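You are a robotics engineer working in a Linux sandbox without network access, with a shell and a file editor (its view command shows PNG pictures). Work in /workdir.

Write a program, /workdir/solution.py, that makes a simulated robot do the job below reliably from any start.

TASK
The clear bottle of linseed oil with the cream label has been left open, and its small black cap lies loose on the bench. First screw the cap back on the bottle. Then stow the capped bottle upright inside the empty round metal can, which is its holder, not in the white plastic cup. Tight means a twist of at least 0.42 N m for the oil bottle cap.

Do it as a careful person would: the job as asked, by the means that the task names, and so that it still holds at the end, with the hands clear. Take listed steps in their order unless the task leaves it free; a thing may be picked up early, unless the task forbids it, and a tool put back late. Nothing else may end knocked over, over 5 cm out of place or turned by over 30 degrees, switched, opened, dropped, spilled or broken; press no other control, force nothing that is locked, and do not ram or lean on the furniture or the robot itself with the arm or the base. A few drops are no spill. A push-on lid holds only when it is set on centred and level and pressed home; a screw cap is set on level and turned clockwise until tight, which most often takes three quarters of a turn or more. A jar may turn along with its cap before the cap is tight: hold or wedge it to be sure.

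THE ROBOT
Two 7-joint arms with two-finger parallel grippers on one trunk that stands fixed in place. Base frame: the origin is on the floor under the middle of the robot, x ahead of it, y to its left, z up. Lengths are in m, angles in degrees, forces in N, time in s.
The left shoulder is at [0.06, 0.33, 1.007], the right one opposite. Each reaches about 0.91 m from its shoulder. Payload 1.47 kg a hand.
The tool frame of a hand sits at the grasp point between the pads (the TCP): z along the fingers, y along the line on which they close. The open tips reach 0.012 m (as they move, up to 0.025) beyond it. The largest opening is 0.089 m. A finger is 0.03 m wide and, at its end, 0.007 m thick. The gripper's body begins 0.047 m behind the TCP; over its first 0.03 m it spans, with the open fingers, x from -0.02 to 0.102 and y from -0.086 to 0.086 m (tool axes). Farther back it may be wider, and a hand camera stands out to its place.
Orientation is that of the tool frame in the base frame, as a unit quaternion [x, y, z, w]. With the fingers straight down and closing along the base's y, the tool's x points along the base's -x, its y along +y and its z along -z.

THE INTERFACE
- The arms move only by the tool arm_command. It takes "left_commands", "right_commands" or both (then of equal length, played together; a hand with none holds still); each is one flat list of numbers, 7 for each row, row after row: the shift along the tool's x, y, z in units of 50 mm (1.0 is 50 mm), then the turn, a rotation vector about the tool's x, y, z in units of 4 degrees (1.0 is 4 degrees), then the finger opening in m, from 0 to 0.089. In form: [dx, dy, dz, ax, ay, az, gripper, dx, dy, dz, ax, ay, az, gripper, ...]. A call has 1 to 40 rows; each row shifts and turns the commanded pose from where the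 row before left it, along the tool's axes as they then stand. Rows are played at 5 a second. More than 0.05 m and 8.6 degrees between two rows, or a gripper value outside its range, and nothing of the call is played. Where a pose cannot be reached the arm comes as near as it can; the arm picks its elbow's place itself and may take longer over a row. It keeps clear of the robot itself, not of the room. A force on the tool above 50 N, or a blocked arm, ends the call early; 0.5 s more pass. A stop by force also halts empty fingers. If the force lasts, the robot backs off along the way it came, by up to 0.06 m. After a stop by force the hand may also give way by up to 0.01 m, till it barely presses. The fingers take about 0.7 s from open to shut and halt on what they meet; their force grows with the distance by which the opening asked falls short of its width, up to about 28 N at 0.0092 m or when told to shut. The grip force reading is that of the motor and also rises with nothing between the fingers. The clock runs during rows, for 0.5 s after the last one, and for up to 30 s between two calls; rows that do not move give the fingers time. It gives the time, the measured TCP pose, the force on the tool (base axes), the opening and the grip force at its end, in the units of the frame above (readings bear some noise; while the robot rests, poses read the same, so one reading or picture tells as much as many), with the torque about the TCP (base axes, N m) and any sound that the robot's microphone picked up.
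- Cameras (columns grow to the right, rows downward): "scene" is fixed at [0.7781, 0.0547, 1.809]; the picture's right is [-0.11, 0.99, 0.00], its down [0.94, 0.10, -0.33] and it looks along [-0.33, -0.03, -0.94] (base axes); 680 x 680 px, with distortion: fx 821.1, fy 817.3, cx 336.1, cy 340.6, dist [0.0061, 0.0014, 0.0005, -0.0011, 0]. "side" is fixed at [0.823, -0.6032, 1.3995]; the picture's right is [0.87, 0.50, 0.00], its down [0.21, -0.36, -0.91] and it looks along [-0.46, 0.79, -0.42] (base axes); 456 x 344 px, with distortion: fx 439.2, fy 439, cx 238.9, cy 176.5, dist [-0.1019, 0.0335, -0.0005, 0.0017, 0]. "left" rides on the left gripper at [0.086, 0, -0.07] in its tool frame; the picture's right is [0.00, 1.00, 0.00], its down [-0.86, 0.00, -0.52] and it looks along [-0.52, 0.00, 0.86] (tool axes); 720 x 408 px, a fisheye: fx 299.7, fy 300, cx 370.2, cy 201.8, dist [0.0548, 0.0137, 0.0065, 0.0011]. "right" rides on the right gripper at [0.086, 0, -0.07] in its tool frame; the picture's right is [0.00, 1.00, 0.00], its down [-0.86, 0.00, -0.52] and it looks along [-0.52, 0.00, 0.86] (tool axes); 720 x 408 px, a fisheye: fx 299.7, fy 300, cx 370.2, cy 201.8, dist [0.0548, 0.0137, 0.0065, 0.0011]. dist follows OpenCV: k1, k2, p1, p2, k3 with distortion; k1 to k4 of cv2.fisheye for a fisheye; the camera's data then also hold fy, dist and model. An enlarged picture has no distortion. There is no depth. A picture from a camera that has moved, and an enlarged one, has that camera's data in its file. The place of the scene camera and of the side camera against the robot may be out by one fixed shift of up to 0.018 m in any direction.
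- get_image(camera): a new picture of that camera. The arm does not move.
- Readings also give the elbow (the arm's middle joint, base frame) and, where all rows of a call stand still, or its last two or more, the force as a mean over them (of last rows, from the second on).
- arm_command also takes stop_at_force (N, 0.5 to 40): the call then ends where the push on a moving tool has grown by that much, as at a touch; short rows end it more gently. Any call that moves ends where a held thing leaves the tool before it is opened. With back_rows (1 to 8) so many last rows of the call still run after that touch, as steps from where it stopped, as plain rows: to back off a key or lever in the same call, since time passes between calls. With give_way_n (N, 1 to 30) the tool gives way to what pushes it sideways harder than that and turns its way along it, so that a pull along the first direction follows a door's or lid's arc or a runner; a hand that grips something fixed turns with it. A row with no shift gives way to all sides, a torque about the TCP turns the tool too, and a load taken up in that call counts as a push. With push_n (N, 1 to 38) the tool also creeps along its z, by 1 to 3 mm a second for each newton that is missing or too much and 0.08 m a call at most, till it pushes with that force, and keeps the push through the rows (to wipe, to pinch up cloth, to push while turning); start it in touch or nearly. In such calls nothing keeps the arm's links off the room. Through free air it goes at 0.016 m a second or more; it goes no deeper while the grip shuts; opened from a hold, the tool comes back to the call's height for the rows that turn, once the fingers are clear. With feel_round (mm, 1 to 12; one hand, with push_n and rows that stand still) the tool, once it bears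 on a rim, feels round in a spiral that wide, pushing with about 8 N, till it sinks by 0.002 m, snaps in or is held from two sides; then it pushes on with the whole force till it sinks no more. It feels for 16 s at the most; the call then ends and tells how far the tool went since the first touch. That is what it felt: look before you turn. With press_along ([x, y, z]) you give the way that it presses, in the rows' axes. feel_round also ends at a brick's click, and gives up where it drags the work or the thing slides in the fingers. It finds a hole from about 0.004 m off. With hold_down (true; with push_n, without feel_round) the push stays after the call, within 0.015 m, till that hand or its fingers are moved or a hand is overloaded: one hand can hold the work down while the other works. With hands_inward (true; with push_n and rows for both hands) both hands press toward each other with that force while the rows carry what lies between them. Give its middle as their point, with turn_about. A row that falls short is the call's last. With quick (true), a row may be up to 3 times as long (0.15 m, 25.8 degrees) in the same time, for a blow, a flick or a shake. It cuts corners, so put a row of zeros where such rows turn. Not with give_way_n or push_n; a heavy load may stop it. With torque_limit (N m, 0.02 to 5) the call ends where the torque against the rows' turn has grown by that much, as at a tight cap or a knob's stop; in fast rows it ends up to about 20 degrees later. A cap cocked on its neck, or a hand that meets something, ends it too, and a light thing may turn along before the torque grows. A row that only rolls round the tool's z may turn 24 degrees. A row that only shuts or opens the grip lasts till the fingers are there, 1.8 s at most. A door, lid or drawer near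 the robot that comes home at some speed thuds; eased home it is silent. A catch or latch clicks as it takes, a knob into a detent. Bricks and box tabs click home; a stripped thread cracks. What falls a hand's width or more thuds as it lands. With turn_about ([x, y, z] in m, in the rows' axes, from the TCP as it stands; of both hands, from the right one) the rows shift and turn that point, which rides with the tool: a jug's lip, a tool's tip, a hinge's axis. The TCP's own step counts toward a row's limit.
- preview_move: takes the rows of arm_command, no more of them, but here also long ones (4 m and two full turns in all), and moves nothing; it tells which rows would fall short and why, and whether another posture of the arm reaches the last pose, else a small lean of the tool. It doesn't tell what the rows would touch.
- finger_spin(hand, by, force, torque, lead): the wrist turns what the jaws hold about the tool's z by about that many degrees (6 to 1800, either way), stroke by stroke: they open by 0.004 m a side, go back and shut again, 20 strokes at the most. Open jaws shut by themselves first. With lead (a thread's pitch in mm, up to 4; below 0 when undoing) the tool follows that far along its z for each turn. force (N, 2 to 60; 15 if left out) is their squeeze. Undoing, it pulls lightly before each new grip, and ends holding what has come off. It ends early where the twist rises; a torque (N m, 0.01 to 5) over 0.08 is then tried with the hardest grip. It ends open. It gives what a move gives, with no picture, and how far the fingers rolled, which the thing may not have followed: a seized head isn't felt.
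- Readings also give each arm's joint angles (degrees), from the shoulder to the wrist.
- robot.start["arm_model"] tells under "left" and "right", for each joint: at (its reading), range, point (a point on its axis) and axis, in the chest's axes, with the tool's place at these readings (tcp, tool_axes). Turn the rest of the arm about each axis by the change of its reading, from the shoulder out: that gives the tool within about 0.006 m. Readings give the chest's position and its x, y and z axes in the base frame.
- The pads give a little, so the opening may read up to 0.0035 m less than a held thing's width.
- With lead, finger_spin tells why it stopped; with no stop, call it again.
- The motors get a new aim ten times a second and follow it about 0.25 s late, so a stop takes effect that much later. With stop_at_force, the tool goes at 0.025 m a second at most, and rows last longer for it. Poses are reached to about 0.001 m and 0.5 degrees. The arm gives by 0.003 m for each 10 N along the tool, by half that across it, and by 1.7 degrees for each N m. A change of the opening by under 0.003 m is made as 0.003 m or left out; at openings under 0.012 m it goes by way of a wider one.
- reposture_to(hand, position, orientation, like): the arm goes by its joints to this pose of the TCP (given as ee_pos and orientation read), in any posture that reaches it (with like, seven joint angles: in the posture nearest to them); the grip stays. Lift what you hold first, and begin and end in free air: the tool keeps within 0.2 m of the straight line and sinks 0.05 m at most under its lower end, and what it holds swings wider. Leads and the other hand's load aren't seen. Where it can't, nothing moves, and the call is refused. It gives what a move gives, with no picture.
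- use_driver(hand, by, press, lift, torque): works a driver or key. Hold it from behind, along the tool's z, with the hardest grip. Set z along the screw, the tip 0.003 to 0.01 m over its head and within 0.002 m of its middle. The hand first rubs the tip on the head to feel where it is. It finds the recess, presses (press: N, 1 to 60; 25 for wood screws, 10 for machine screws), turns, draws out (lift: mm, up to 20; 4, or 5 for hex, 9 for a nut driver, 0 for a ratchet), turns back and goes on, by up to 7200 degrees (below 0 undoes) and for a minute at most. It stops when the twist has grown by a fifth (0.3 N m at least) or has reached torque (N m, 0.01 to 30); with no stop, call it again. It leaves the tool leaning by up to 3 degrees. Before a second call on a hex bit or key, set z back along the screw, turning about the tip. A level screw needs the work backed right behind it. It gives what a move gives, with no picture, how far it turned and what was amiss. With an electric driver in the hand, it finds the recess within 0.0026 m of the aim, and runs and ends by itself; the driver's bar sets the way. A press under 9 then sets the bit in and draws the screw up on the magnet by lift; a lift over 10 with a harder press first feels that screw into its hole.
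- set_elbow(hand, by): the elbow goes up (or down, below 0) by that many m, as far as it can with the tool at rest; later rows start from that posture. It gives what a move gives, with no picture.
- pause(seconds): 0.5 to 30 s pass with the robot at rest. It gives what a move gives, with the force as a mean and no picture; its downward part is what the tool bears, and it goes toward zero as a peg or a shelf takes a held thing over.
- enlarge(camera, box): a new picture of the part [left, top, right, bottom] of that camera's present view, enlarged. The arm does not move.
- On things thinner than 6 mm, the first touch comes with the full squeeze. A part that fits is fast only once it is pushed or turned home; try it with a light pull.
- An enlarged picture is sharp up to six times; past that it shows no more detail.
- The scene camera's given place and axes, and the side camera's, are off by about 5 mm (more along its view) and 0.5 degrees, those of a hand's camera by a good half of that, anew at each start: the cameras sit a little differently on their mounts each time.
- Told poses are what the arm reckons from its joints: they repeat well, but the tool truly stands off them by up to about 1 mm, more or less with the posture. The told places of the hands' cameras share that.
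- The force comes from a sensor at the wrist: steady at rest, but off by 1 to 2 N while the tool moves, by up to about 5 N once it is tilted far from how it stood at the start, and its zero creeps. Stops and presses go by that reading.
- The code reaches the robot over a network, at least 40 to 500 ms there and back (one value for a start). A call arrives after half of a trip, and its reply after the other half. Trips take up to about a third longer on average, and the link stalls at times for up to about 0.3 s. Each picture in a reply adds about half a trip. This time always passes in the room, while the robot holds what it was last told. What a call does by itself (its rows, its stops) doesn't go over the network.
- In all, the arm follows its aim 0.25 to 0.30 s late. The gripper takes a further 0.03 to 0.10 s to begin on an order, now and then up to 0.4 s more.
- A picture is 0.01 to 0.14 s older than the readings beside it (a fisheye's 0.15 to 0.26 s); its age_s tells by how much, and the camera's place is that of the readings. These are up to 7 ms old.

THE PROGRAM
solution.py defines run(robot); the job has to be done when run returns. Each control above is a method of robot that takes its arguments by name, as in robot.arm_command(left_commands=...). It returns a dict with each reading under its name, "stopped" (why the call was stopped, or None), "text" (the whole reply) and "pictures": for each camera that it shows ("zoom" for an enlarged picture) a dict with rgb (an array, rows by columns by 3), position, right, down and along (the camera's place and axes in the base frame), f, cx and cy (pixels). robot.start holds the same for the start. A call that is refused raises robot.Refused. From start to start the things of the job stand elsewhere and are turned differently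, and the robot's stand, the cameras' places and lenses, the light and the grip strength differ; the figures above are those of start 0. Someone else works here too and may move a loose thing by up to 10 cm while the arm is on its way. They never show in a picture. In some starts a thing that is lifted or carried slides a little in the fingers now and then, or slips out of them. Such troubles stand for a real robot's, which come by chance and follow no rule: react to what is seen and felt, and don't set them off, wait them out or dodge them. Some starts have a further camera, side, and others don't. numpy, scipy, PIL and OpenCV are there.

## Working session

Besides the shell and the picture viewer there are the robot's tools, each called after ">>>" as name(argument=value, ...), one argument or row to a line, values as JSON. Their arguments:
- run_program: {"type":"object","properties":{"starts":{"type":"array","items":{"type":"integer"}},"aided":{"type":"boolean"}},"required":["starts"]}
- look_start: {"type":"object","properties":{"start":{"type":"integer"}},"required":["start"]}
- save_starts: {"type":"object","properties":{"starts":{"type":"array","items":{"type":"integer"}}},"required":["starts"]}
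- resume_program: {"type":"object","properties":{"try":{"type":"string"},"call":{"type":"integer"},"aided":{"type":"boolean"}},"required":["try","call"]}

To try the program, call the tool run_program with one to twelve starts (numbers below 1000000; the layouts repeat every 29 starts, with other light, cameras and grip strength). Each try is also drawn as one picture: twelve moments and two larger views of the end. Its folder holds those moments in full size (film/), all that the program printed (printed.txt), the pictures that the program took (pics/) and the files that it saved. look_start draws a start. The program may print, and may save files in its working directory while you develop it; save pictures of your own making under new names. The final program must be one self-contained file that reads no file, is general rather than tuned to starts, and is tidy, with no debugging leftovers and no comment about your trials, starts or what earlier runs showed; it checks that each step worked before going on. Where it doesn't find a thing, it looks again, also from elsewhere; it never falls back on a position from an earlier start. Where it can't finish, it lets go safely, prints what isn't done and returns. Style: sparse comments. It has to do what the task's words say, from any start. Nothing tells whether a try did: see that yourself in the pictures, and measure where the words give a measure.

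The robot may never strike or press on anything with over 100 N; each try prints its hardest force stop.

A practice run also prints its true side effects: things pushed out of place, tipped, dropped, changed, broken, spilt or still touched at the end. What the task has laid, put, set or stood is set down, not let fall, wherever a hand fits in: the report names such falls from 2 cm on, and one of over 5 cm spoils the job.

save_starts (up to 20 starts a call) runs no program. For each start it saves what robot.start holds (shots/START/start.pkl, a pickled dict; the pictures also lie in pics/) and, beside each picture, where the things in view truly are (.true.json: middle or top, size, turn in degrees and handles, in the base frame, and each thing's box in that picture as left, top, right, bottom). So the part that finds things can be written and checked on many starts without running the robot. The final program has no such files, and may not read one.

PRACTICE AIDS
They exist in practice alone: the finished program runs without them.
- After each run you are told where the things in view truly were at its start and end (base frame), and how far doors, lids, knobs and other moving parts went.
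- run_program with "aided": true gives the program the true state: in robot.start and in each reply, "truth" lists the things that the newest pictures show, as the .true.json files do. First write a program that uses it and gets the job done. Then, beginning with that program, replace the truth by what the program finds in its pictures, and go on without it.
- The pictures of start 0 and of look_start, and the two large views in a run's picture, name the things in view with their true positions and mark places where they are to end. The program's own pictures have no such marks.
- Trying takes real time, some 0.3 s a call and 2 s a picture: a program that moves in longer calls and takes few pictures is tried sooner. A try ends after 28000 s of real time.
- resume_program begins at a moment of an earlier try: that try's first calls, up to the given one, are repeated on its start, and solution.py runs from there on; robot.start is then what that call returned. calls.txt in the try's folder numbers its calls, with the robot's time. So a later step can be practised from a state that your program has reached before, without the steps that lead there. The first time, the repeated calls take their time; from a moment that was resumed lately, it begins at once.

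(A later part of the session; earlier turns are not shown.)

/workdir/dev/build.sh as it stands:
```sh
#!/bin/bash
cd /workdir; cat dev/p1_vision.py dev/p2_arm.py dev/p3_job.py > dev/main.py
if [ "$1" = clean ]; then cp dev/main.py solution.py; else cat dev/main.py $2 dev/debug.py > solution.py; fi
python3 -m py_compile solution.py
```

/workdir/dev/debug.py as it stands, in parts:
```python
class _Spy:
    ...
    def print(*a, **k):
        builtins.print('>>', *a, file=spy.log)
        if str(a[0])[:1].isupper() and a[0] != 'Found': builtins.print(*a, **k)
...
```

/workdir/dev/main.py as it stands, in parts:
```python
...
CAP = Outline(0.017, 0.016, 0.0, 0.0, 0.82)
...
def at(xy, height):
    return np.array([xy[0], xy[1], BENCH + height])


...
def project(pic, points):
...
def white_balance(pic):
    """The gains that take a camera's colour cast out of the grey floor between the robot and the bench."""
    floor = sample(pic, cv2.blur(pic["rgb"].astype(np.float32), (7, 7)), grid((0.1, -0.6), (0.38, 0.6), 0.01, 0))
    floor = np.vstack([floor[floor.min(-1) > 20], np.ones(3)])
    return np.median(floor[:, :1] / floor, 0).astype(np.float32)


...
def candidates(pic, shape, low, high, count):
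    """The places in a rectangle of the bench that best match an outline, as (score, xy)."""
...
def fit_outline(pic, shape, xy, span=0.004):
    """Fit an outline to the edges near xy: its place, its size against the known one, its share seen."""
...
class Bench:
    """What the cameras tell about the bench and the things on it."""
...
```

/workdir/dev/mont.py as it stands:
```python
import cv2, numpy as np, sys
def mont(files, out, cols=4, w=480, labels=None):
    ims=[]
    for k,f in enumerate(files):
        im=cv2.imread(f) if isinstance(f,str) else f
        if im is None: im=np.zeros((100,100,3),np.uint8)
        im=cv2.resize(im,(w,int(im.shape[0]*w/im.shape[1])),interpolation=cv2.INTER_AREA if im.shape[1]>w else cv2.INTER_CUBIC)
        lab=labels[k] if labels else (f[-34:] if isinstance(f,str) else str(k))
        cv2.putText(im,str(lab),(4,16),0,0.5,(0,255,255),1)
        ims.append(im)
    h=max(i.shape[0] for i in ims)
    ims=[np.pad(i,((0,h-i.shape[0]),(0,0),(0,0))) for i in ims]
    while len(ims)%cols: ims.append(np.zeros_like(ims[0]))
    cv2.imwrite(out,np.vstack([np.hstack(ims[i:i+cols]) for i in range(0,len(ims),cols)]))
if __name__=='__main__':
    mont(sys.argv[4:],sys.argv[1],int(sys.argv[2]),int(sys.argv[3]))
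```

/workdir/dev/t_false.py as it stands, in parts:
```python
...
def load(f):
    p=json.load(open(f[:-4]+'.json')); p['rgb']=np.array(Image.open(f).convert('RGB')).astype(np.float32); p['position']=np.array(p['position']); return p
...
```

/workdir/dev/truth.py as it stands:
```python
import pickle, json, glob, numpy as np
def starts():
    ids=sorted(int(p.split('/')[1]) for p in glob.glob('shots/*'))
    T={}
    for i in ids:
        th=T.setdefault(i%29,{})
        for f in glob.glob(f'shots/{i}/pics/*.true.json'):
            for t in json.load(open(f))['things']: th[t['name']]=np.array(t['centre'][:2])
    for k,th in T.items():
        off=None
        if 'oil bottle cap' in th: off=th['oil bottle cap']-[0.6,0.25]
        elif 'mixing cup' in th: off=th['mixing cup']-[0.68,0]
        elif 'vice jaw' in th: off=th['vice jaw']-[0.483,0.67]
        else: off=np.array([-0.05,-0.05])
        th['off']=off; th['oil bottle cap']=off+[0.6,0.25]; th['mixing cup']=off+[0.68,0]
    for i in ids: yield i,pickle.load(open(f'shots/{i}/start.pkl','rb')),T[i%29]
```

```bash
cd /workdir && cat dev/p3_job.py
```

```text
FETCH_HEIGHT, HOLD_HEIGHT, STOW_HEIGHT = 0.098, 0.078, 0.108
HOLD_PITCH = 9.0
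LEAN = 30.0                 # how far past upright the hand leans before it tips a thing up
CAP_GRIP = 0.027            # TCP over the cap's lower edge; the fingertips end 3 mm above it
LYING_GRIP = 0.031          # TCP over the bench, round a thing that is to be tipped up
NECK_TOP, THREAD_TOP = 0.168, 0.159
WOUND_UP = 150.0            # turn of the left wrist that leaves it room for a long clockwise stroke
LEAST_TURN = 150.0          # a cap that binds sooner sits cocked
TIGHT, TWIST_AIM = 0.42, 0.6
ATTEMPTS = 16


def side_grip(xy, height, yaw, pitch=SLANT):
    """Where the TCP is when the fingers hold the standing bottle at that height."""
    return at(xy, height) - 0.005 * pointing(yaw, pitch)


class Job:
    def __init__(self, robot):
        self.robot = robot
        self.left, self.right = Arm(robot, "left"), Arm(robot, "right")
        self.bench = Bench(robot)
        self.place = self.bench.place
        self.lying, self.ruled_out, self.followed_up = {}, [], []
        self.cap_fell = self.cap_on = self.tight = self.set_down = False
        self.turned, self.vain_searches = 0.0, 0

    def run(self):
        self.bench.align_scene_camera()
        done = any(self.attempt(self.work) for _ in range(ATTEMPTS) if self.vain_searches < 2)
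        for arm in self.clearing_order():
            if not any(self.attempt(self.clear_hand, arm) for _ in range(3)):
                print(f"Not done: the {arm.name} hand is not clear.")
        if done:
            print("Done: the cap is tight and the bottle stands in the can.")
        elif self.tight:
            print("Not done: the cap is tight, but the bottle is not known to stand in the can.")
        else:
            print("Not done: the cap is not tight, and the bottle is not in the can.")

    def attempt(self, action, *arguments):
        try:
            action(*arguments)
        except (Setback, self.robot.Refused, ValueError, LookupError, cv2.error) as why:
            print(f"Setback: {why}")
            return False
        return True

    def work(self):
        for arm in self.clearing_order():
            self.clear_hand(arm)
        self.survey()
        if "bottle" in self.lying:
            self.stand_bottle_up()
        if not self.tight:
            self.hold_bottle(self.bring_bottle())
            if not self.cap_on:
                self.pick_cap()
                self.seat_cap()
            self.tighten()
        elif self.right.overreach(self.place["bottle"]) > -0.02:
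            self.bring_bottle()
            self.left.park()
        self.stow()

    def clearing_order(self):
        """Of two hands at work the left goes first, since it is the upper one."""
        return sorted((self.left, self.right), key=lambda arm: arm.from_home() < 0.06)

    def clear_hand(self, arm):
        """Put down whatever is held, and park."""
        arm.rest()
        arm.aim_as_measured()
        self.cap_fell |= arm.load == "cap" and not arm.holds()
        if arm.load and arm.width > 0.01:
            if arm.load == "cap" and not self.cap_on:
                self.take_back(arm)
            arm.lower(0.02, 0.003, 3)
            if arm.load == "bottle" and arm.height > (0.16 if arm.holds() else 0.21):
                self.take_back(arm)
                arm.lower(0.08, 0.003, 3)
        arm.park()

    def take_back(self, arm):
        if arm.height > 0.1:
            height = HIGH if arm.load == "cap" else max(arm.height + 0.02, HIGH)
            arm.move(at(arm.aim, height), step=0.01, slack=0.02)
            arm.move(arm.drawn_in(at(self.place[arm.load], height), arm.yaw, arm.pitch), step=0.02, slack=0.02)

    # Finding things

    def survey(self):
        bench = self.bench
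        scene = bench.look("scene")
        bench.find_edge(scene)
        if "bottle" in self.place and not self.tight:
            capped, bare = (bool(bench.find(scene, shape, self.place["bottle"], 0.03)) for shape in (CAPPED, COLLAR))
            if capped != bare and capped != self.cap_on:
                self.cap_on, self.cap_fell = capped, True
        bench.shape["bottle"] = CAPPED if self.cap_on else COLLAR
        self.place.clear()
        self.lying.clear()
        self.ruled_out.clear()
        for name in ["can", "cup", "bottle"] + ["cap"] * (not self.cap_on):
            if not self.locate(name, scene) and not self.search(name) and name != "cup":
                self.vain_searches += 1
                raise Setback(f"the {name} is not to be seen")
        if bench.free is None or not self.lying:
            bench.map_clutter(scene)

    def locate(self, name, pic):
        if self.bench.update(name, pic, None if pic["camera"] == "scene" else pic["position"], 0.2):
            return True
        return name == ("bottle" if self.cap_on else "cap") and self.find_fallen(name, pic)

    def look_down(self, arm, xy):
        """A picture from straight above a place."""
        arm.grip = OPEN
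        arm.travel(at(xy, HIGH + 0.04), arm.bearing(xy), 40.0)
        arm.rest()
        return self.bench.look(arm.name)

    def find_fallen(self, name, pic):
        """Look from above at whatever might be the cap on its side, alone or on the bottle."""
        bench = self.bench
        spots = [xy for xy in black_spots(pic, np.array([bench.edge + 0.004, -0.52]), (0.89, 0.45))
                 if bench.gap(at(xy, 0), self.place) > 0 and all(apart(xy, other) > 0.035 for other in self.ruled_out)]
        for xy in sorted(spots, key=lambda xy: apart(xy, (bench.edge + 0.1, 0.1)))[:3]:
            arm, other = (self.left, self.right) if xy[1] > 0 else (self.right, self.left)
            other.park()
            above = self.look_down(arm, xy)
            if not bench.update(name, above, xy, 0.06):
                lying = lying_cap(bench.enlarge(above, at(xy, 0), 0.06), xy, WIDTH[name] / 2)
                if lying is None:
                    self.ruled_out.append(xy)
                    continue
                xy, self.lying[name] = lying
                down_the_bottle = (CAPPED.top - CAP.top / 2 - FETCH_HEIGHT) * (name == "bottle")
                self.place[name] = xy - down_the_bottle * pointing(self.lying[name], 0)[:2]
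            arm.park()
            return True
        return False

    def search(self, name):
        """Look for a thing with the hands' cameras, from one place after another."""
        views = [(arm, (x, arm.side * y)) for x in (0.52, 0.7) for y in (0.08, 0.35) for arm in (self.left, self.right)]
        if name == "bottle" and self.tight:
            views.insert(0, (self.right, self.place["can"] - [0.05, 0]))
        for arm, xy in views:
            self.park_both()
            if self.locate(name, self.look_down(arm, xy)):
                break
        self.park_both()
        return name in self.place

    def park_both(self):
        self.left.park()
        self.right.park()

    def check(self, name, pic, limit):
        before = self.place[name]
        if not self.bench.update(name, pic, before, limit + 0.01) or apart(before, self.place[name]) > limit:
            raise Setback(f"the {name} is not where it was")

    def sight_bottle(self, arm, limit):
        """Look at the bottle; the size of its top also tells how far out the camera sits along its view."""
        shape, pic = self.bench.shape["bottle"], self.bench.look(arm.name)
        fit = self.bench.find(pic, shape, self.place["bottle"], limit + 0.01)
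        if fit is None or apart(fit.xy, self.place["bottle"]) > limit:
            raise Setback("the bottle is not where it was")
        top = place_by_size(pic, shape, fit)
        shift = (BENCH + shape.top - top[2]) / pic["along"][2]
        self.bench.mount[arm.name][2] += shift
        self.place["bottle"] = (top + shift * np.asarray(pic["along"]))[:2]

    def calibrate_left_camera(self):
        """Two looks at the neck from opposite sides tell how the camera sits on its mount."""
        shape, rows, sights = self.bench.shape["bottle"], [], []
        for turn in (WOUND_UP - 190, WOUND_UP):
            xy = self.place["bottle"]
            self.left.travel(at(xy, HIGH), self.left.bearing(xy) + turn, DOWN)
            self.left.rest()
            pic = self.bench.look("left")
            fit = self.bench.find(pic, shape, xy, 0.03)
            if fit is None:
                raise Setback("the bottle is not where it was")
            sights.append(place_by_size(pic, shape, fit) - (BENCH + shape.top) * UP)
            rows.append(np.c_[np.eye(3)[:, :2], -self.bench.camera_axes(pic)])
        answer = np.linalg.lstsq(np.vstack(rows), np.concatenate(sights), rcond=None)[0]
        mount = self.bench.mount["left"] + answer[2:]
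        if np.linalg.norm(mount[:2]) > 0.012:
            raise Setback("the bottle has been moved")
        self.bench.mount["left"], self.place["bottle"] = mount, answer[:2]

    # Choosing grips and places

    def side_yaw(self, arm, xy, height, things):
        """The best direction for a slanted grip round the bottle at a place, and its cost."""
        offsets = np.arange(-50, 51, 5.0)
        yaws = arm.bearing(xy) + offsets
        grips = np.array([side_grip(xy, height, yaws) - back * pointing(yaws, SLANT) for back in (0, 0.05)])
        cost = self.bench.pose_cost(arm, grips, yaws, SLANT, things) + 100 * arm.stretch(grips + 0.125 * UP, yaws, SLANT)[0]
        best = np.argmin(cost.max(0) + 0.002 * np.abs(offsets))
        return yaws[best], cost[:, best].max()

    def top_yaw(self, arm, xy, things, heading=None):
        """The best turn of the hand for a grip from above, across a heading if there is one, and its cost."""
        yaws = arm.bearing(xy) + np.arange(-140, 141, 10.0)
        if heading is not None:
            yaws = near_angle(heading + np.array([0, 180]), arm.bearing(xy))
        cost = self.bench.pose_cost(arm, at(xy, CAP_GRIP), yaws, DOWN, things)
        best = np.argmin(cost + 0.0005 * np.abs(yaws - 90) + (np.abs(yaws - arm.bearing(xy)) > 160))
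        return yaws[best], cost[best]

    def work_place(self, things):
        """Where the right wrist hangs off the bench and the left hand can come from above: cost, place, yaw."""
        spots = [np.array([self.bench.edge + x, y]) for x in (0.075, 0.1) for y in np.arange(-0.15, 0.17, 0.015)]
        yaws = np.arange(-10, 31, 5.0)
        options = []
        for xy in [self.place["bottle"]] + spots:
            cost = self.bench.pose_cost(self.right, side_grip(xy, HOLD_HEIGHT, yaws, HOLD_PITCH), yaws, HOLD_PITCH, things)
            cost += 0.003 * np.abs(yaws - 15) + 100 * self.left.stretch(at(xy, HIGH + 0.015), 0, DOWN)[0]
            cost += max(0, xy[1] - 0.1) * 6 + max(0, self.bench.edge + 0.1 - xy[0])
            cost += 100 * max(0, self.bench.edge + 0.06 - xy[0])
            if xy is not self.place["bottle"]:
                cost += 0.2 + 0.5 * abs(xy[1] - 0.07) + self.bench.footing_cost(at(xy, 0), 0.03, things)
            if "cap" in things:
                cost += (max(0, 0.16 - apart(xy, self.place["cap"])) / 0.05) ** 2
            options.append((cost.min(), xy, yaws[cost.argmin()]))
        return min(options, key=lambda option: option[0])

    def spot_beside_can(self):
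        things = self.bench.others("bottle")
        spots = [at(self.place["can"], 0) + distance * way for distance in (0.11, 0.135) for way in circle(18)]
        spots = [spot for spot in spots if self.cap_on or apart(spot, self.place["cap"]) > 0.13]
        return min(spots, key=lambda spot: (
            self.bench.footing_cost(spot, 0.035, things) + self.side_yaw(self.right, spot, FETCH_HEIGHT, things)[1]
            + apart(spot, self.place["bottle"]) + 2 * max(0, self.bench.edge + 0.14 - spot[0])))

    def tipping_place(self, arm, name):
        """A free place before the arm, and a direction, in which the hand can tip a thing up."""
        things, (radius, length) = self.bench.others(name), BULK[name]
        nearest = 0.25 if name == "cap" else -0.15
        spots = grid((self.bench.edge + 0.08, nearest), (self.bench.edge + 0.3, 0.45), 0.02, LYING_GRIP)
        spots = spots.reshape(-1, 1, 3) * [1, arm.side, 1]
        yaws = np.arange(-90, 91, 10.0)
        cost = 0.002 * np.abs(yaws) + 0.3 * np.linalg.norm(spots[..., :2] - self.place[name], axis=-1)
        poses = ((0.02, 0.01, DOWN + LEAN), (0, 0.2, DOWN), (-0.02, length / 3, LEAN))
        cost += np.max([self.bench.pose_cost(arm, spots + ahead * pointing(yaws, 0) + lift * UP, yaws, pitch, things)
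                        for ahead, lift, pitch in poses], 0)
        cost += np.max([self.bench.footing_cost(spots + share * length * pointing(yaws, 0), radius, things)
                        for share in (-0.5, -0.1, 0.3)], 0)
        i, j = np.unravel_index(np.argmin(cost), cost.shape)
        return spots[i, 0], yaws[j]

    # Moving things about

    def carry(self, arm, goal, yaw):
        """Take a held thing to a goal just over the bench, round whatever is in the way, or else over it."""
        start, things = arm.aim, self.bench.others(arm.load)
        middle = (start + goal) / 2
        vias = grid(middle - 0.2, middle + 0.201, 0.025, middle[2] - BENCH).reshape(-1, 3)
        ways = np.concatenate([np.linspace(start, vias, 12, axis=1), np.linspace(vias, goal, 12, axis=1)], 1)
        cost = np.maximum(self.bench.footing_cost(ways, BULK[arm.load][0] + 0.005, things),
                          self.bench.pose_cost(arm, ways, np.linspace(arm.yaw, yaw, 24), arm.pitch, things))
        length = np.linalg.norm(vias - start, axis=1) + np.linalg.norm(vias - goal, axis=1)
        best = np.argmin(cost.max(1) + 2 * cost.mean(1) + 2 * length + 0.1 * np.linalg.norm(vias - middle, axis=1))
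        over = cost[best].max() > max(1, cost[best, 0], cost[best, -1]) or "bottle" in self.lying
        via, lift = (middle, 0.11 * UP) if over else (vias[best], 0.008 * UP)
        arm.move(arm.drawn_in(start + lift, arm.yaw, arm.pitch), step=0.01)
        arm.move(via + lift, (arm.yaw + yaw) / 2, step=0.015)
        arm.move(goal + lift, yaw, step=0.015)
        self.touch_down(arm, goal[2] - BENCH, 0.004 if over else 0.001)

    def touch_down(self, arm, height, step):
        sag = 0.025 if "bottle" in self.lying else 0.012
        if not arm.lower(height - 0.008, step, 3) or arm.height > height + sag:
            raise Setback(f"the {arm.load} did not come to rest on the bench")
        arm.check_grip()

    def reach_bottle(self, arm, yaw, height):
        """Bring the open fingers round the standing bottle, with a look at every stage."""
        arm.grip = OPEN
        arm.travel(at(self.place["bottle"], HIGH + 0.015) - 0.055 * pointing(yaw, 0), yaw, SLANT + 8)
        self.sight_bottle(arm, 0.03)
        arm.move(side_grip(self.place["bottle"], height, yaw) - 0.05 * pointing(yaw, SLANT), pitch=SLANT, step=0.025)
        self.sight_bottle(arm, 0.012)
        arm.move(side_grip(self.place["bottle"], height, yaw), step=0.012)
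        self.sight_bottle(arm, 0.007)

    def pick_bottle(self, arm, yaw, height):
        self.reach_bottle(arm, yaw, height)
        scene = self.bench.look("scene")
        for name, xy in self.bench.others("bottle").items():
            fit = self.bench.find(scene, self.bench.shape[name], xy)
            if fit and all(apart(fit.xy, known) > 0.03 for known in [xy] + self.followed_up):
                self.followed_up.append(fit.xy)
                raise Setback(f"the {name} has been moved")
        arm.clasp("bottle")

    def move_bottle(self, arm, spot):
        things = self.bench.others("bottle")
        self.pick_bottle(arm, self.side_yaw(arm, self.place["bottle"], FETCH_HEIGHT, things)[0], FETCH_HEIGHT)
        yaw = self.side_yaw(arm, spot, FETCH_HEIGHT, things)[0]
        self.carry(arm, side_grip(spot, FETCH_HEIGHT, yaw), yaw)
        self.place["bottle"] = spot[:2]
        arm.withdraw()

    def pick_cap(self):
        arm = self.left
        yaw = self.top_yaw(arm, self.place["cap"], self.bench.others("cap"))[0]
        arm.grip = 0.056
        arm.travel(at(self.place["cap"], HIGH), yaw, DOWN)
        self.check("cap", self.bench.look("left"), 0.025)
        arm.move(at(self.place["cap"], 0.07), step=0.025)
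        arm.rest()
        self.check("cap", self.bench.look("left"), 0.012)
        arm.move(at(self.place["cap"], CAP_GRIP), step=0.005, stop_at_force=5)
        arm.clasp("cap")

    # Righting what has fallen

    def pick_lying(self, arm, name, yaw, pitch=DOWN):
        arm.grip = WIDTH[name] + 0.03
        arm.travel(at(self.place[name], 0.05 + WIDTH[name]), yaw, pitch)
        arm.move(at(self.place[name], LYING_GRIP), step=0.005, stop_at_force=5)
        arm.clasp(name)

    def tip_up(self, arm, name, ahead, over, height):
        """Grip a thing ahead of its middle and over it, and turn it by a quarter so that its far side comes up."""
        middle, forward = at(self.place[name], 0), pointing(arm.yaw, 0)
        start, end = ahead * forward + LYING_GRIP * UP, height * UP - over * forward
        arm.let_go()
        arm.move(middle + start + 0.007 * UP, pitch=DOWN + LEAN, step=0.01)
        arm.move(middle + start, step=0.003, stop_at_force=8)
        arm.clasp(name)
        for turn in (10, 30, 60, 90):
            offset = start * np.cos(np.radians(turn)) + end * np.sin(np.radians(turn))
            arm.move(middle + offset + 0.008 * UP, pitch=DOWN + LEAN - turn, step=0.01)
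        self.touch_down(arm, height, 0.001)
        arm.let_go()

    def turn_cap(self, half_height, half_length):
        self.tip_up(self.left, "cap", CAP_GRIP - half_length, LYING_GRIP - half_height, CAP_GRIP)

    def cap_is_open_upward(self):
        """Feel with a corner of the shut fingers whether the cap has its top up."""
        arm = self.left
        arm.let_go()
        above = at(self.place["cap"], 0.055) - 0.007 * pointing(arm.yaw, 0)
        arm.move(above, pitch=45.0, step=0.01)
        arm.set_grip(0.0)
        touched = arm.lower(0.037, 0.001, 2.5)
        arm.move(above, step=0.01)
        arm.set_grip(WIDTH["cap"] + 0.018)
        return not touched

    def set_cap_aside(self):
        """Lay the cap in a free place on the left, with its open side down."""
        arm, heading = self.left, self.lying.get("cap")
        cost, without = (self.top_yaw(arm, self.place["cap"], things, heading)[1]
                         for things in ({"bottle": self.place["bottle"]}, {}))
        if cost - without > 0.5:
            self.move_bottle(self.right, self.spot_beside_can())
            self.right.park()
        spot, yaw = self.tipping_place(arm, "cap")
        if heading is None:
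            self.pick_cap()
        else:
            self.cap_fell = True
            self.pick_lying(arm, "cap", self.top_yaw(arm, self.place["cap"], self.bench.others("cap"), heading)[0])
        self.carry(arm, at(spot, arm.height), yaw)
        self.place["cap"] = spot[:2]
        if self.lying.pop("cap", None) is not None:
            self.turn_cap(CAP.radius, CAP.top / 2)
        if self.cap_fell and self.cap_is_open_upward():
            self.turn_cap(CAP.top / 2, CAP.radius)
            self.turn_cap(CAP.radius, CAP.top / 2)
            if self.cap_is_open_upward():
                raise Setback("the cap did not turn over")
        self.cap_fell = False
        arm.park()

    def stand_bottle_up(self):
        xy = self.place["bottle"]
        arm = self.left if xy[1] > 0.05 else self.right
        yaw = near_angle(self.lying["bottle"], arm.bearing(xy))
        shifts, leans = np.mgrid[-0.06:0.011:0.01, -20:21:10].reshape(2, -1)
        grips = at(xy, LYING_GRIP) + shifts[:, None] * pointing(yaw, 0)
        cost = self.bench.pose_cost(arm, grips, yaw, DOWN + leans, self.bench.others("bottle"))
        cost += 100 * arm.stretch(grips + 0.12 * UP, yaw, DOWN + leans)[0]
        best = np.argmin(cost + 5 * np.abs(shifts + 0.02) + 0.01 * np.abs(leans))
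        self.place["bottle"] = grips[best, :2]
        self.pick_lying(arm, "bottle", yaw, DOWN + leans[best])
        spot, yaw = self.tipping_place(arm, "bottle")
        self.carry(arm, spot + shifts[best] * pointing(yaw, 0), yaw)
        self.place["bottle"] = spot[:2]
        self.tip_up(arm, "bottle", 0.0, 0.0, FETCH_HEIGHT)
        del self.lying["bottle"]
        arm.park()

    # The steps of the job

    def bring_bottle(self):
        """Stand the open bottle where both hands can work on it; tells the direction to hold it from."""
        if not self.cap_on:
            cost = self.work_place(self.bench.others("bottle"))[0]
            in_the_way = cost > max(0.9, 0.1 + self.work_place(self.bench.others("bottle", "cap"))[0])
            if in_the_way or self.cap_fell or self.lying:
                self.set_cap_aside()
        things = self.bench.others("bottle")
        cost, spot, hold_yaw = self.work_place(things)
        if cost > 1.4:
            raise Setback("there is no room to work on the bottle")
        if spot is not self.place["bottle"]:
            self.move_bottle(min((self.left, self.right), key=lambda arm: (
                self.side_yaw(arm, self.place["bottle"], FETCH_HEIGHT, things)[1] - 0.2 * arm.side)), spot)
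            self.right.park()
        return hold_yaw

    def hold_bottle(self, yaw):
        self.calibrate_left_camera()
        xy = self.place["bottle"]
        self.left.travel(at((xy[0] - 0.05, xy[1] + 0.25), HIGH + 0.015), 100, DOWN)
        self.reach_bottle(self.right, yaw, STOW_HEIGHT)
        if apart(xy, self.place["bottle"]) > 0.012:
            raise Setback("the bottle has been moved")
        self.bench.mount["right"] += HAND_CAMERA.T @ self.right.axes.T @ [*(xy - self.place["bottle"]), 0]
        self.place["bottle"] = xy
        self.right.move(side_grip(xy, HOLD_HEIGHT, yaw, HOLD_PITCH), pitch=HOLD_PITCH, step=0.004, stop_at_force=8)
        self.right.clasp("bottle")

    def seat_cap(self):
        arm = self.left
        arm.move(arm.drawn_in(at(arm.aim, HIGH), arm.yaw, DOWN), step=0.03)
        arm.move(at(self.place["bottle"], HIGH), arm.bearing(self.place["bottle"]) + WOUND_UP, step=0.03)
        arm.rest()
        arm.check_grip()
        pic = self.bench.look("left")
        if abs(held_cap_depth(pic, arm.position) - CAP_GRIP) > 0.0045:
            raise Setback("the cap has slid in the fingers")
        self.check("bottle", pic, 0.01)
        arm.move(at(self.place["bottle"], NECK_TOP + CAP_GRIP + 0.013), step=0.01)
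        if not arm.lower(THREAD_TOP + CAP_GRIP - 0.012, 0.0012, 4):
            raise Setback("the cap did not meet the neck")
        for _ in range(3):
            lower_edge = arm.height - held_cap_depth(self.bench.look("left"), arm.position)
            if arm.holds() and lower_edge < (THREAD_TOP + NECK_TOP) / 2:
                break
            arm.play([[0] * 6] * 10, push_n=8, feel_round=5)
        else:
            self.cap_fell = True
            raise Setback("the cap does not go over the neck")
        self.cap_on, self.turned = True, 0.0
        self.bench.shape["bottle"] = CAPPED
        del self.place["cap"]

    def grip_cap_on_neck(self):
        arm, xy = self.left, self.place["bottle"]
        arm.withdraw()
        arm.grip = WIDTH["cap"] + 0.018
        arm.travel(at(xy, NECK_TOP + CAP_GRIP + 0.015), arm.bearing(xy) + WOUND_UP, DOWN)
        arm.move(at(xy, THREAD_TOP + CAP_GRIP - 0.002), step=0.004, stop_at_force=5)
        arm.clasp("cap")

    def twist(self):
        """Both wrists feel the twist between the cap and the bottle."""
        return (self.left.reply["left_moment"][2] - self.left.reply["right_moment"][2]) / 2

    def screw_stroke(self):
        """Run the cap down as far as the wrist goes, then draw it up in small steps; tells the twist that it bears."""
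        arm = self.left
        arm.rest()
        zero = self.twist()
        arm.play([[0, 0, 0, 0, 0, 1.5]] * int((arm.joints[6] + 135) / 6), push_n=5, torque_limit=0.25)
        for _ in range(10):
            arm.play([[0, 0, 0, 0, 0, 0.75], [0] * 6])
            if self.twist() - zero > TWIST_AIM:
                break
        arm.aim_as_measured()
        return self.twist() - zero

    def tighten(self):
        arm = self.left
        for stroke in range(5):
            if stroke or not arm.holds() or abs(arm.height - THREAD_TOP - CAP_GRIP) > 0.0035:
                self.grip_cap_on_neck()
            yaw = arm.yaw
            bound = self.screw_stroke() > TIGHT + 0.06
            self.turned += yaw - arm.yaw
            if bound and (self.turned > LEAST_TURN or stroke > 1):
                break
            if bound:
                arm.play([[0, 0, 0, 0, 0, -1.5]] * int((yaw - arm.yaw) / 6 + 1), push_n=2)
                self.turned = 0.0
        else:
            raise Setback("the cap did not come tight")
        self.tight = True
        arm.park()
        self.right.withdraw()

    def stow(self):
        arm, bench = self.right, self.bench
        if apart(self.place["bottle"], self.place["can"]) > 0.18:
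            self.move_bottle(arm, self.spot_beside_can())
        inside = apart(self.place["bottle"], self.place["can"]) < 0.035
        if inside and self.set_down:
            return
        self.set_down = False
        yaw = self.side_yaw(arm, self.place["can"], STOW_HEIGHT, bench.others("bottle", "can"))[0]
        arm.grip = OPEN
        arm.travel(at(self.place["can"], HIGH + 0.015) - 0.055 * pointing(yaw, 0), yaw, SLANT + 8)
        self.check("can", bench.look("right"), 0.03)
        pick_yaw = yaw if inside else self.side_yaw(arm, self.place["bottle"], STOW_HEIGHT, bench.others("bottle"))[0]
        self.pick_bottle(arm, pick_yaw, STOW_HEIGHT)
        goal, lift = side_grip(self.place["can"], STOW_HEIGHT, yaw), (0.015 if inside else 0.12) * UP
        arm.move(arm.aim + lift, step=0.02)
        arm.check_grip()
        arm.move(goal + lift, yaw, step=0.02)
        if not arm.lower(STOW_HEIGHT - 0.006, 0.004, 3) or arm.height > STOW_HEIGHT + 0.04:
            raise Setback("the bottle did not reach the can's floor")
        self.set_down, self.place["bottle"] = True, self.place["can"]
        arm.withdraw()
        pic = bench.look("right")
        self.check("bottle", pic, 0.02)
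        self.check("can", pic, 0.02)


def run(robot):
    Job(robot).run()
```

```bash
cd /workdir && ls runs/048_start352/pics | head -60; cat dev/picof.py; cat dev/t_false.py | head -50; cat runs/048_start352/printed.txt | head -30
```

```text
000_left.json
000_left.png
000_right.json
000_right.png
000_scene.json
000_scene.png
000_side.json
000_side.png
009_scene.json
009_scene.png
010_zoom.json
010_zoom.png
011_zoom.json
011_zoom.png
012_zoom.json
012_zoom.png
013_zoom.json
013_zoom.png
014_zoom.json
014_zoom.png
015_zoom.json
015_zoom.png
016_zoom.json
016_zoom.png
017_zoom.json
017_zoom.png
018_zoom.json
018_zoom.png
020_zoom.json
020_zoom.png
024_left.json
024_left.png
025_zoom.json
025_zoom.png
026_zoom.json
026_zoom.png
034_left.json
034_left.png
035_zoom.json
035_zoom.png
036_zoom.json
036_zoom.png
037_zoom.json
037_zoom.png
044_right.json
044_right.png
045_zoom.json
045_zoom.png
051_right.json
051_right.png
052_zoom.json
052_zoom.png
053_zoom.json
053_zoom.png
055_zoom.json
055_zoom.png
061_left.json
061_left.png
062_zoom.json
062_zoom.png
import sys,re,glob,os
def pics(d,pat):
    files=sorted((f for f in glob.glob(d+'/pics/*.png') if not os.path.basename(f).startswith('000_')),key=lambda f:int(os.path.basename(f).split('_')[0]))
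    looks=[l for l in open(d+'/log.txt') if re.match(r'\d+ (look|enlarge|truth)',l)]
    assert len(files)==len(looks),(d,len(files),len(looks))
    return [f for f,l in zip(files,looks) if re.search(pat,l)]
if __name__=='__main__':
    for d in sys.argv[2:]: print(*pics(d,sys.argv[1]))
import sys,os,glob,json,re
sys.path.insert(0,'/workdir/dev')
import numpy as np
from PIL import Image
from main import *
from truth import starts
from multiprocessing import Pool
def load(f):
    p=json.load(open(f[:-4]+'.json')); p['rgb']=np.array(Image.open(f).convert('RGB')).astype(np.float32); p['position']=np.array(p['position']); return p
N=(('can','quench can',CAN),('cup','mixing cup',CUP),('bottle','linseed oil bottle',COLLAR),('cap','oil bottle cap',CAP),('capped',None,CAPPED))
def one(a):
    f,T=a
    p=load(f); p['rgb']*=white_balance(load(os.path.dirname(f)+'/000_scene.png')); out=[]
    for n,tn,shape in N:
        for k,(sc,xy) in enumerate(candidates(p,shape,Bench.LOW,Bench.FAR,6)):
            true=tn is not None and apart(xy,T[tn])<0.04
            if sc<(0.17 if shape.inner else 0.4) and not true: continue
            fit=fit_outline(p,shape,xy)
            rgb=np.nanmedian(sample(p,p['rgb'],at(xy,shape.top)+np.linspace(0.2,0.8,4)[:,None,None]*shape.radius*circle(12)).reshape(-1,3),0)
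            out.append((n,true,k,sc,fit.scale,fit.share,fit.against,(rgb[2]-rgb[0])/(rgb.sum()+30),(rgb[1]-rgb[0])/(rgb.sum()+30),*xy,f))
    return out
if __name__=='__main__':
    cv2.setNumThreads(1)
    TT={};jobs=[]
    for i,st,T in starts(): TT[i%29]=T; jobs.append((f'shots/{i}/pics/000_scene.png',T))
    seen=set()
    for d in sorted(glob.glob('runs/0[2-9]*'),reverse=True):
        i=int(d.split('start')[1]); fs=sorted(glob.glob(d+'/pics/*scene.png'))
        if i in seen or len(fs)<2 or not 5<int(os.path.basename(fs[1])[:3])<20 or d[5:8] in ('041','043'): continue
        seen.add(i); jobs.append((fs[1],TT[i%29]))
    with Pool(2) as p: res=sum(p.map(one,jobs),[])
    import pickle; pickle.dump(res,open('/tmp/false.pkl','wb'))
    np.set_printoptions(precision=2,suppress=True,linewidth=200); print(len(jobs),'pictures; columns: rank score scale share against blue green')
    for n,_,_ in N:
        a=np.array([r[2:9] for r in res if r[0]==n and r[1]])
        if len(a): print(n,'true',len(a)); print(np.percentile(a,[0,3,50,97,100],axis=0))
        F=[r for r in res if r[0]==n and not r[1]]; near=[r for r in F if abs(r[4]-1.01)<0.07 and r[5]>0.36 and r[6]<0.3*r[5]]
        print(n,'false',len(F),'nearly passing',len(near))
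        for r in sorted(near,key=lambda r:-r[5])[:14]: print('   ',np.array(r[2:11]),r[11])
Done: the cap is tight and the bottle stands in the can.
```

```bash
cd /workdir && cat > /tmp/t352.py <<'E'
import sys,json
sys.path.insert(0,'/workdir/dev')
from t_false import *
d='runs/048_start352/pics/'
g=white_balance(load(d+'000_scene.png'))
sc=load(d+'009_scene.png'); sc['rgb']*=g
c=candidates(sc,CAP,Bench.LOW,Bench.FAR,6); print(c)
for n in range(10,21):
    f=d+'%03d_zoom.png'%n
    if not os.path.exists(f): continue
    p=load(f); p['rgb']*=g
    xy=c[0][1]
    uv=project(p,at(xy,CAP.top))
    if (uv>0).all() and (uv<p['rgb'].shape[0]).all():
        s,xy=candidates(p,CAP,xy-0.012,xy+0.012,1)[0]
        print(n,s,fit_outline(p,CAP,xy))
E
python3 /tmp/t352.py; rm -f /tmp/m.png; python3 dev/mont.py /tmp/m.png 4 300 runs/048_start352/pics/01[0-7]_zoom.png
```

```text
[(0.9997251629829407, array([0.6015, 0.187 ])), (0.6752175092697144, array([0.969, 0.067])), (0.6680119037628174, array([0.9675, 0.007 ])), (0.5513787269592285, array([ 0.789, -0.446])), (0.5121228694915771, array([ 0.9315, -0.2225])), (0.5107554793357849, array([ 0.93 , -0.188]))]
14 0.9999998211860657 Fit(xy=array([0.60226097, 0.18709158]), scale=np.float64(1.0468061356969467), share=np.float64(0.5972222222222222), against=np.float64(0.4027777777777778))
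```

View /tmp/m.png

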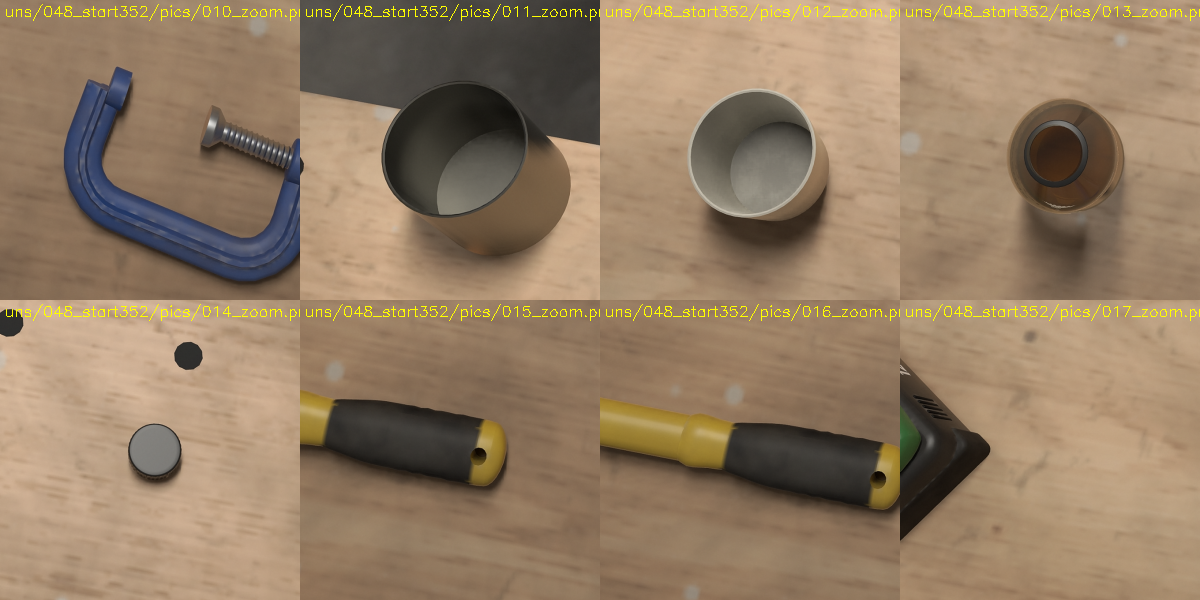

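```bash
cd /workdir && dev/build.sh clean && wc -l solution.py && grep -n "open(\|truth\|print(\|import " solution.py; md5sum solution.py; cp solution.py dev/solution_v4_clean.py
```

```text
1091 solution.py
6:from collections import namedtuple
8:import cv2
9:import numpy as np
10:from scipy import ndimage
11:from scipy.spatial.transform import Rotation
594:                print(f"Not done: the {arm.name} hand is not clear.")
596:            print("Done: the cap is tight and the bottle stands in the can.")
598:            print("Not done: the cap is tight, but the bottle is not known to stand in the can.")
600:            print("Not done: the cap is not tight, and the bottle is not in the can.")
606:            print(f"Setback: {why}")
a81db751a2ebac98176c49a3c4733389  solution.py
```

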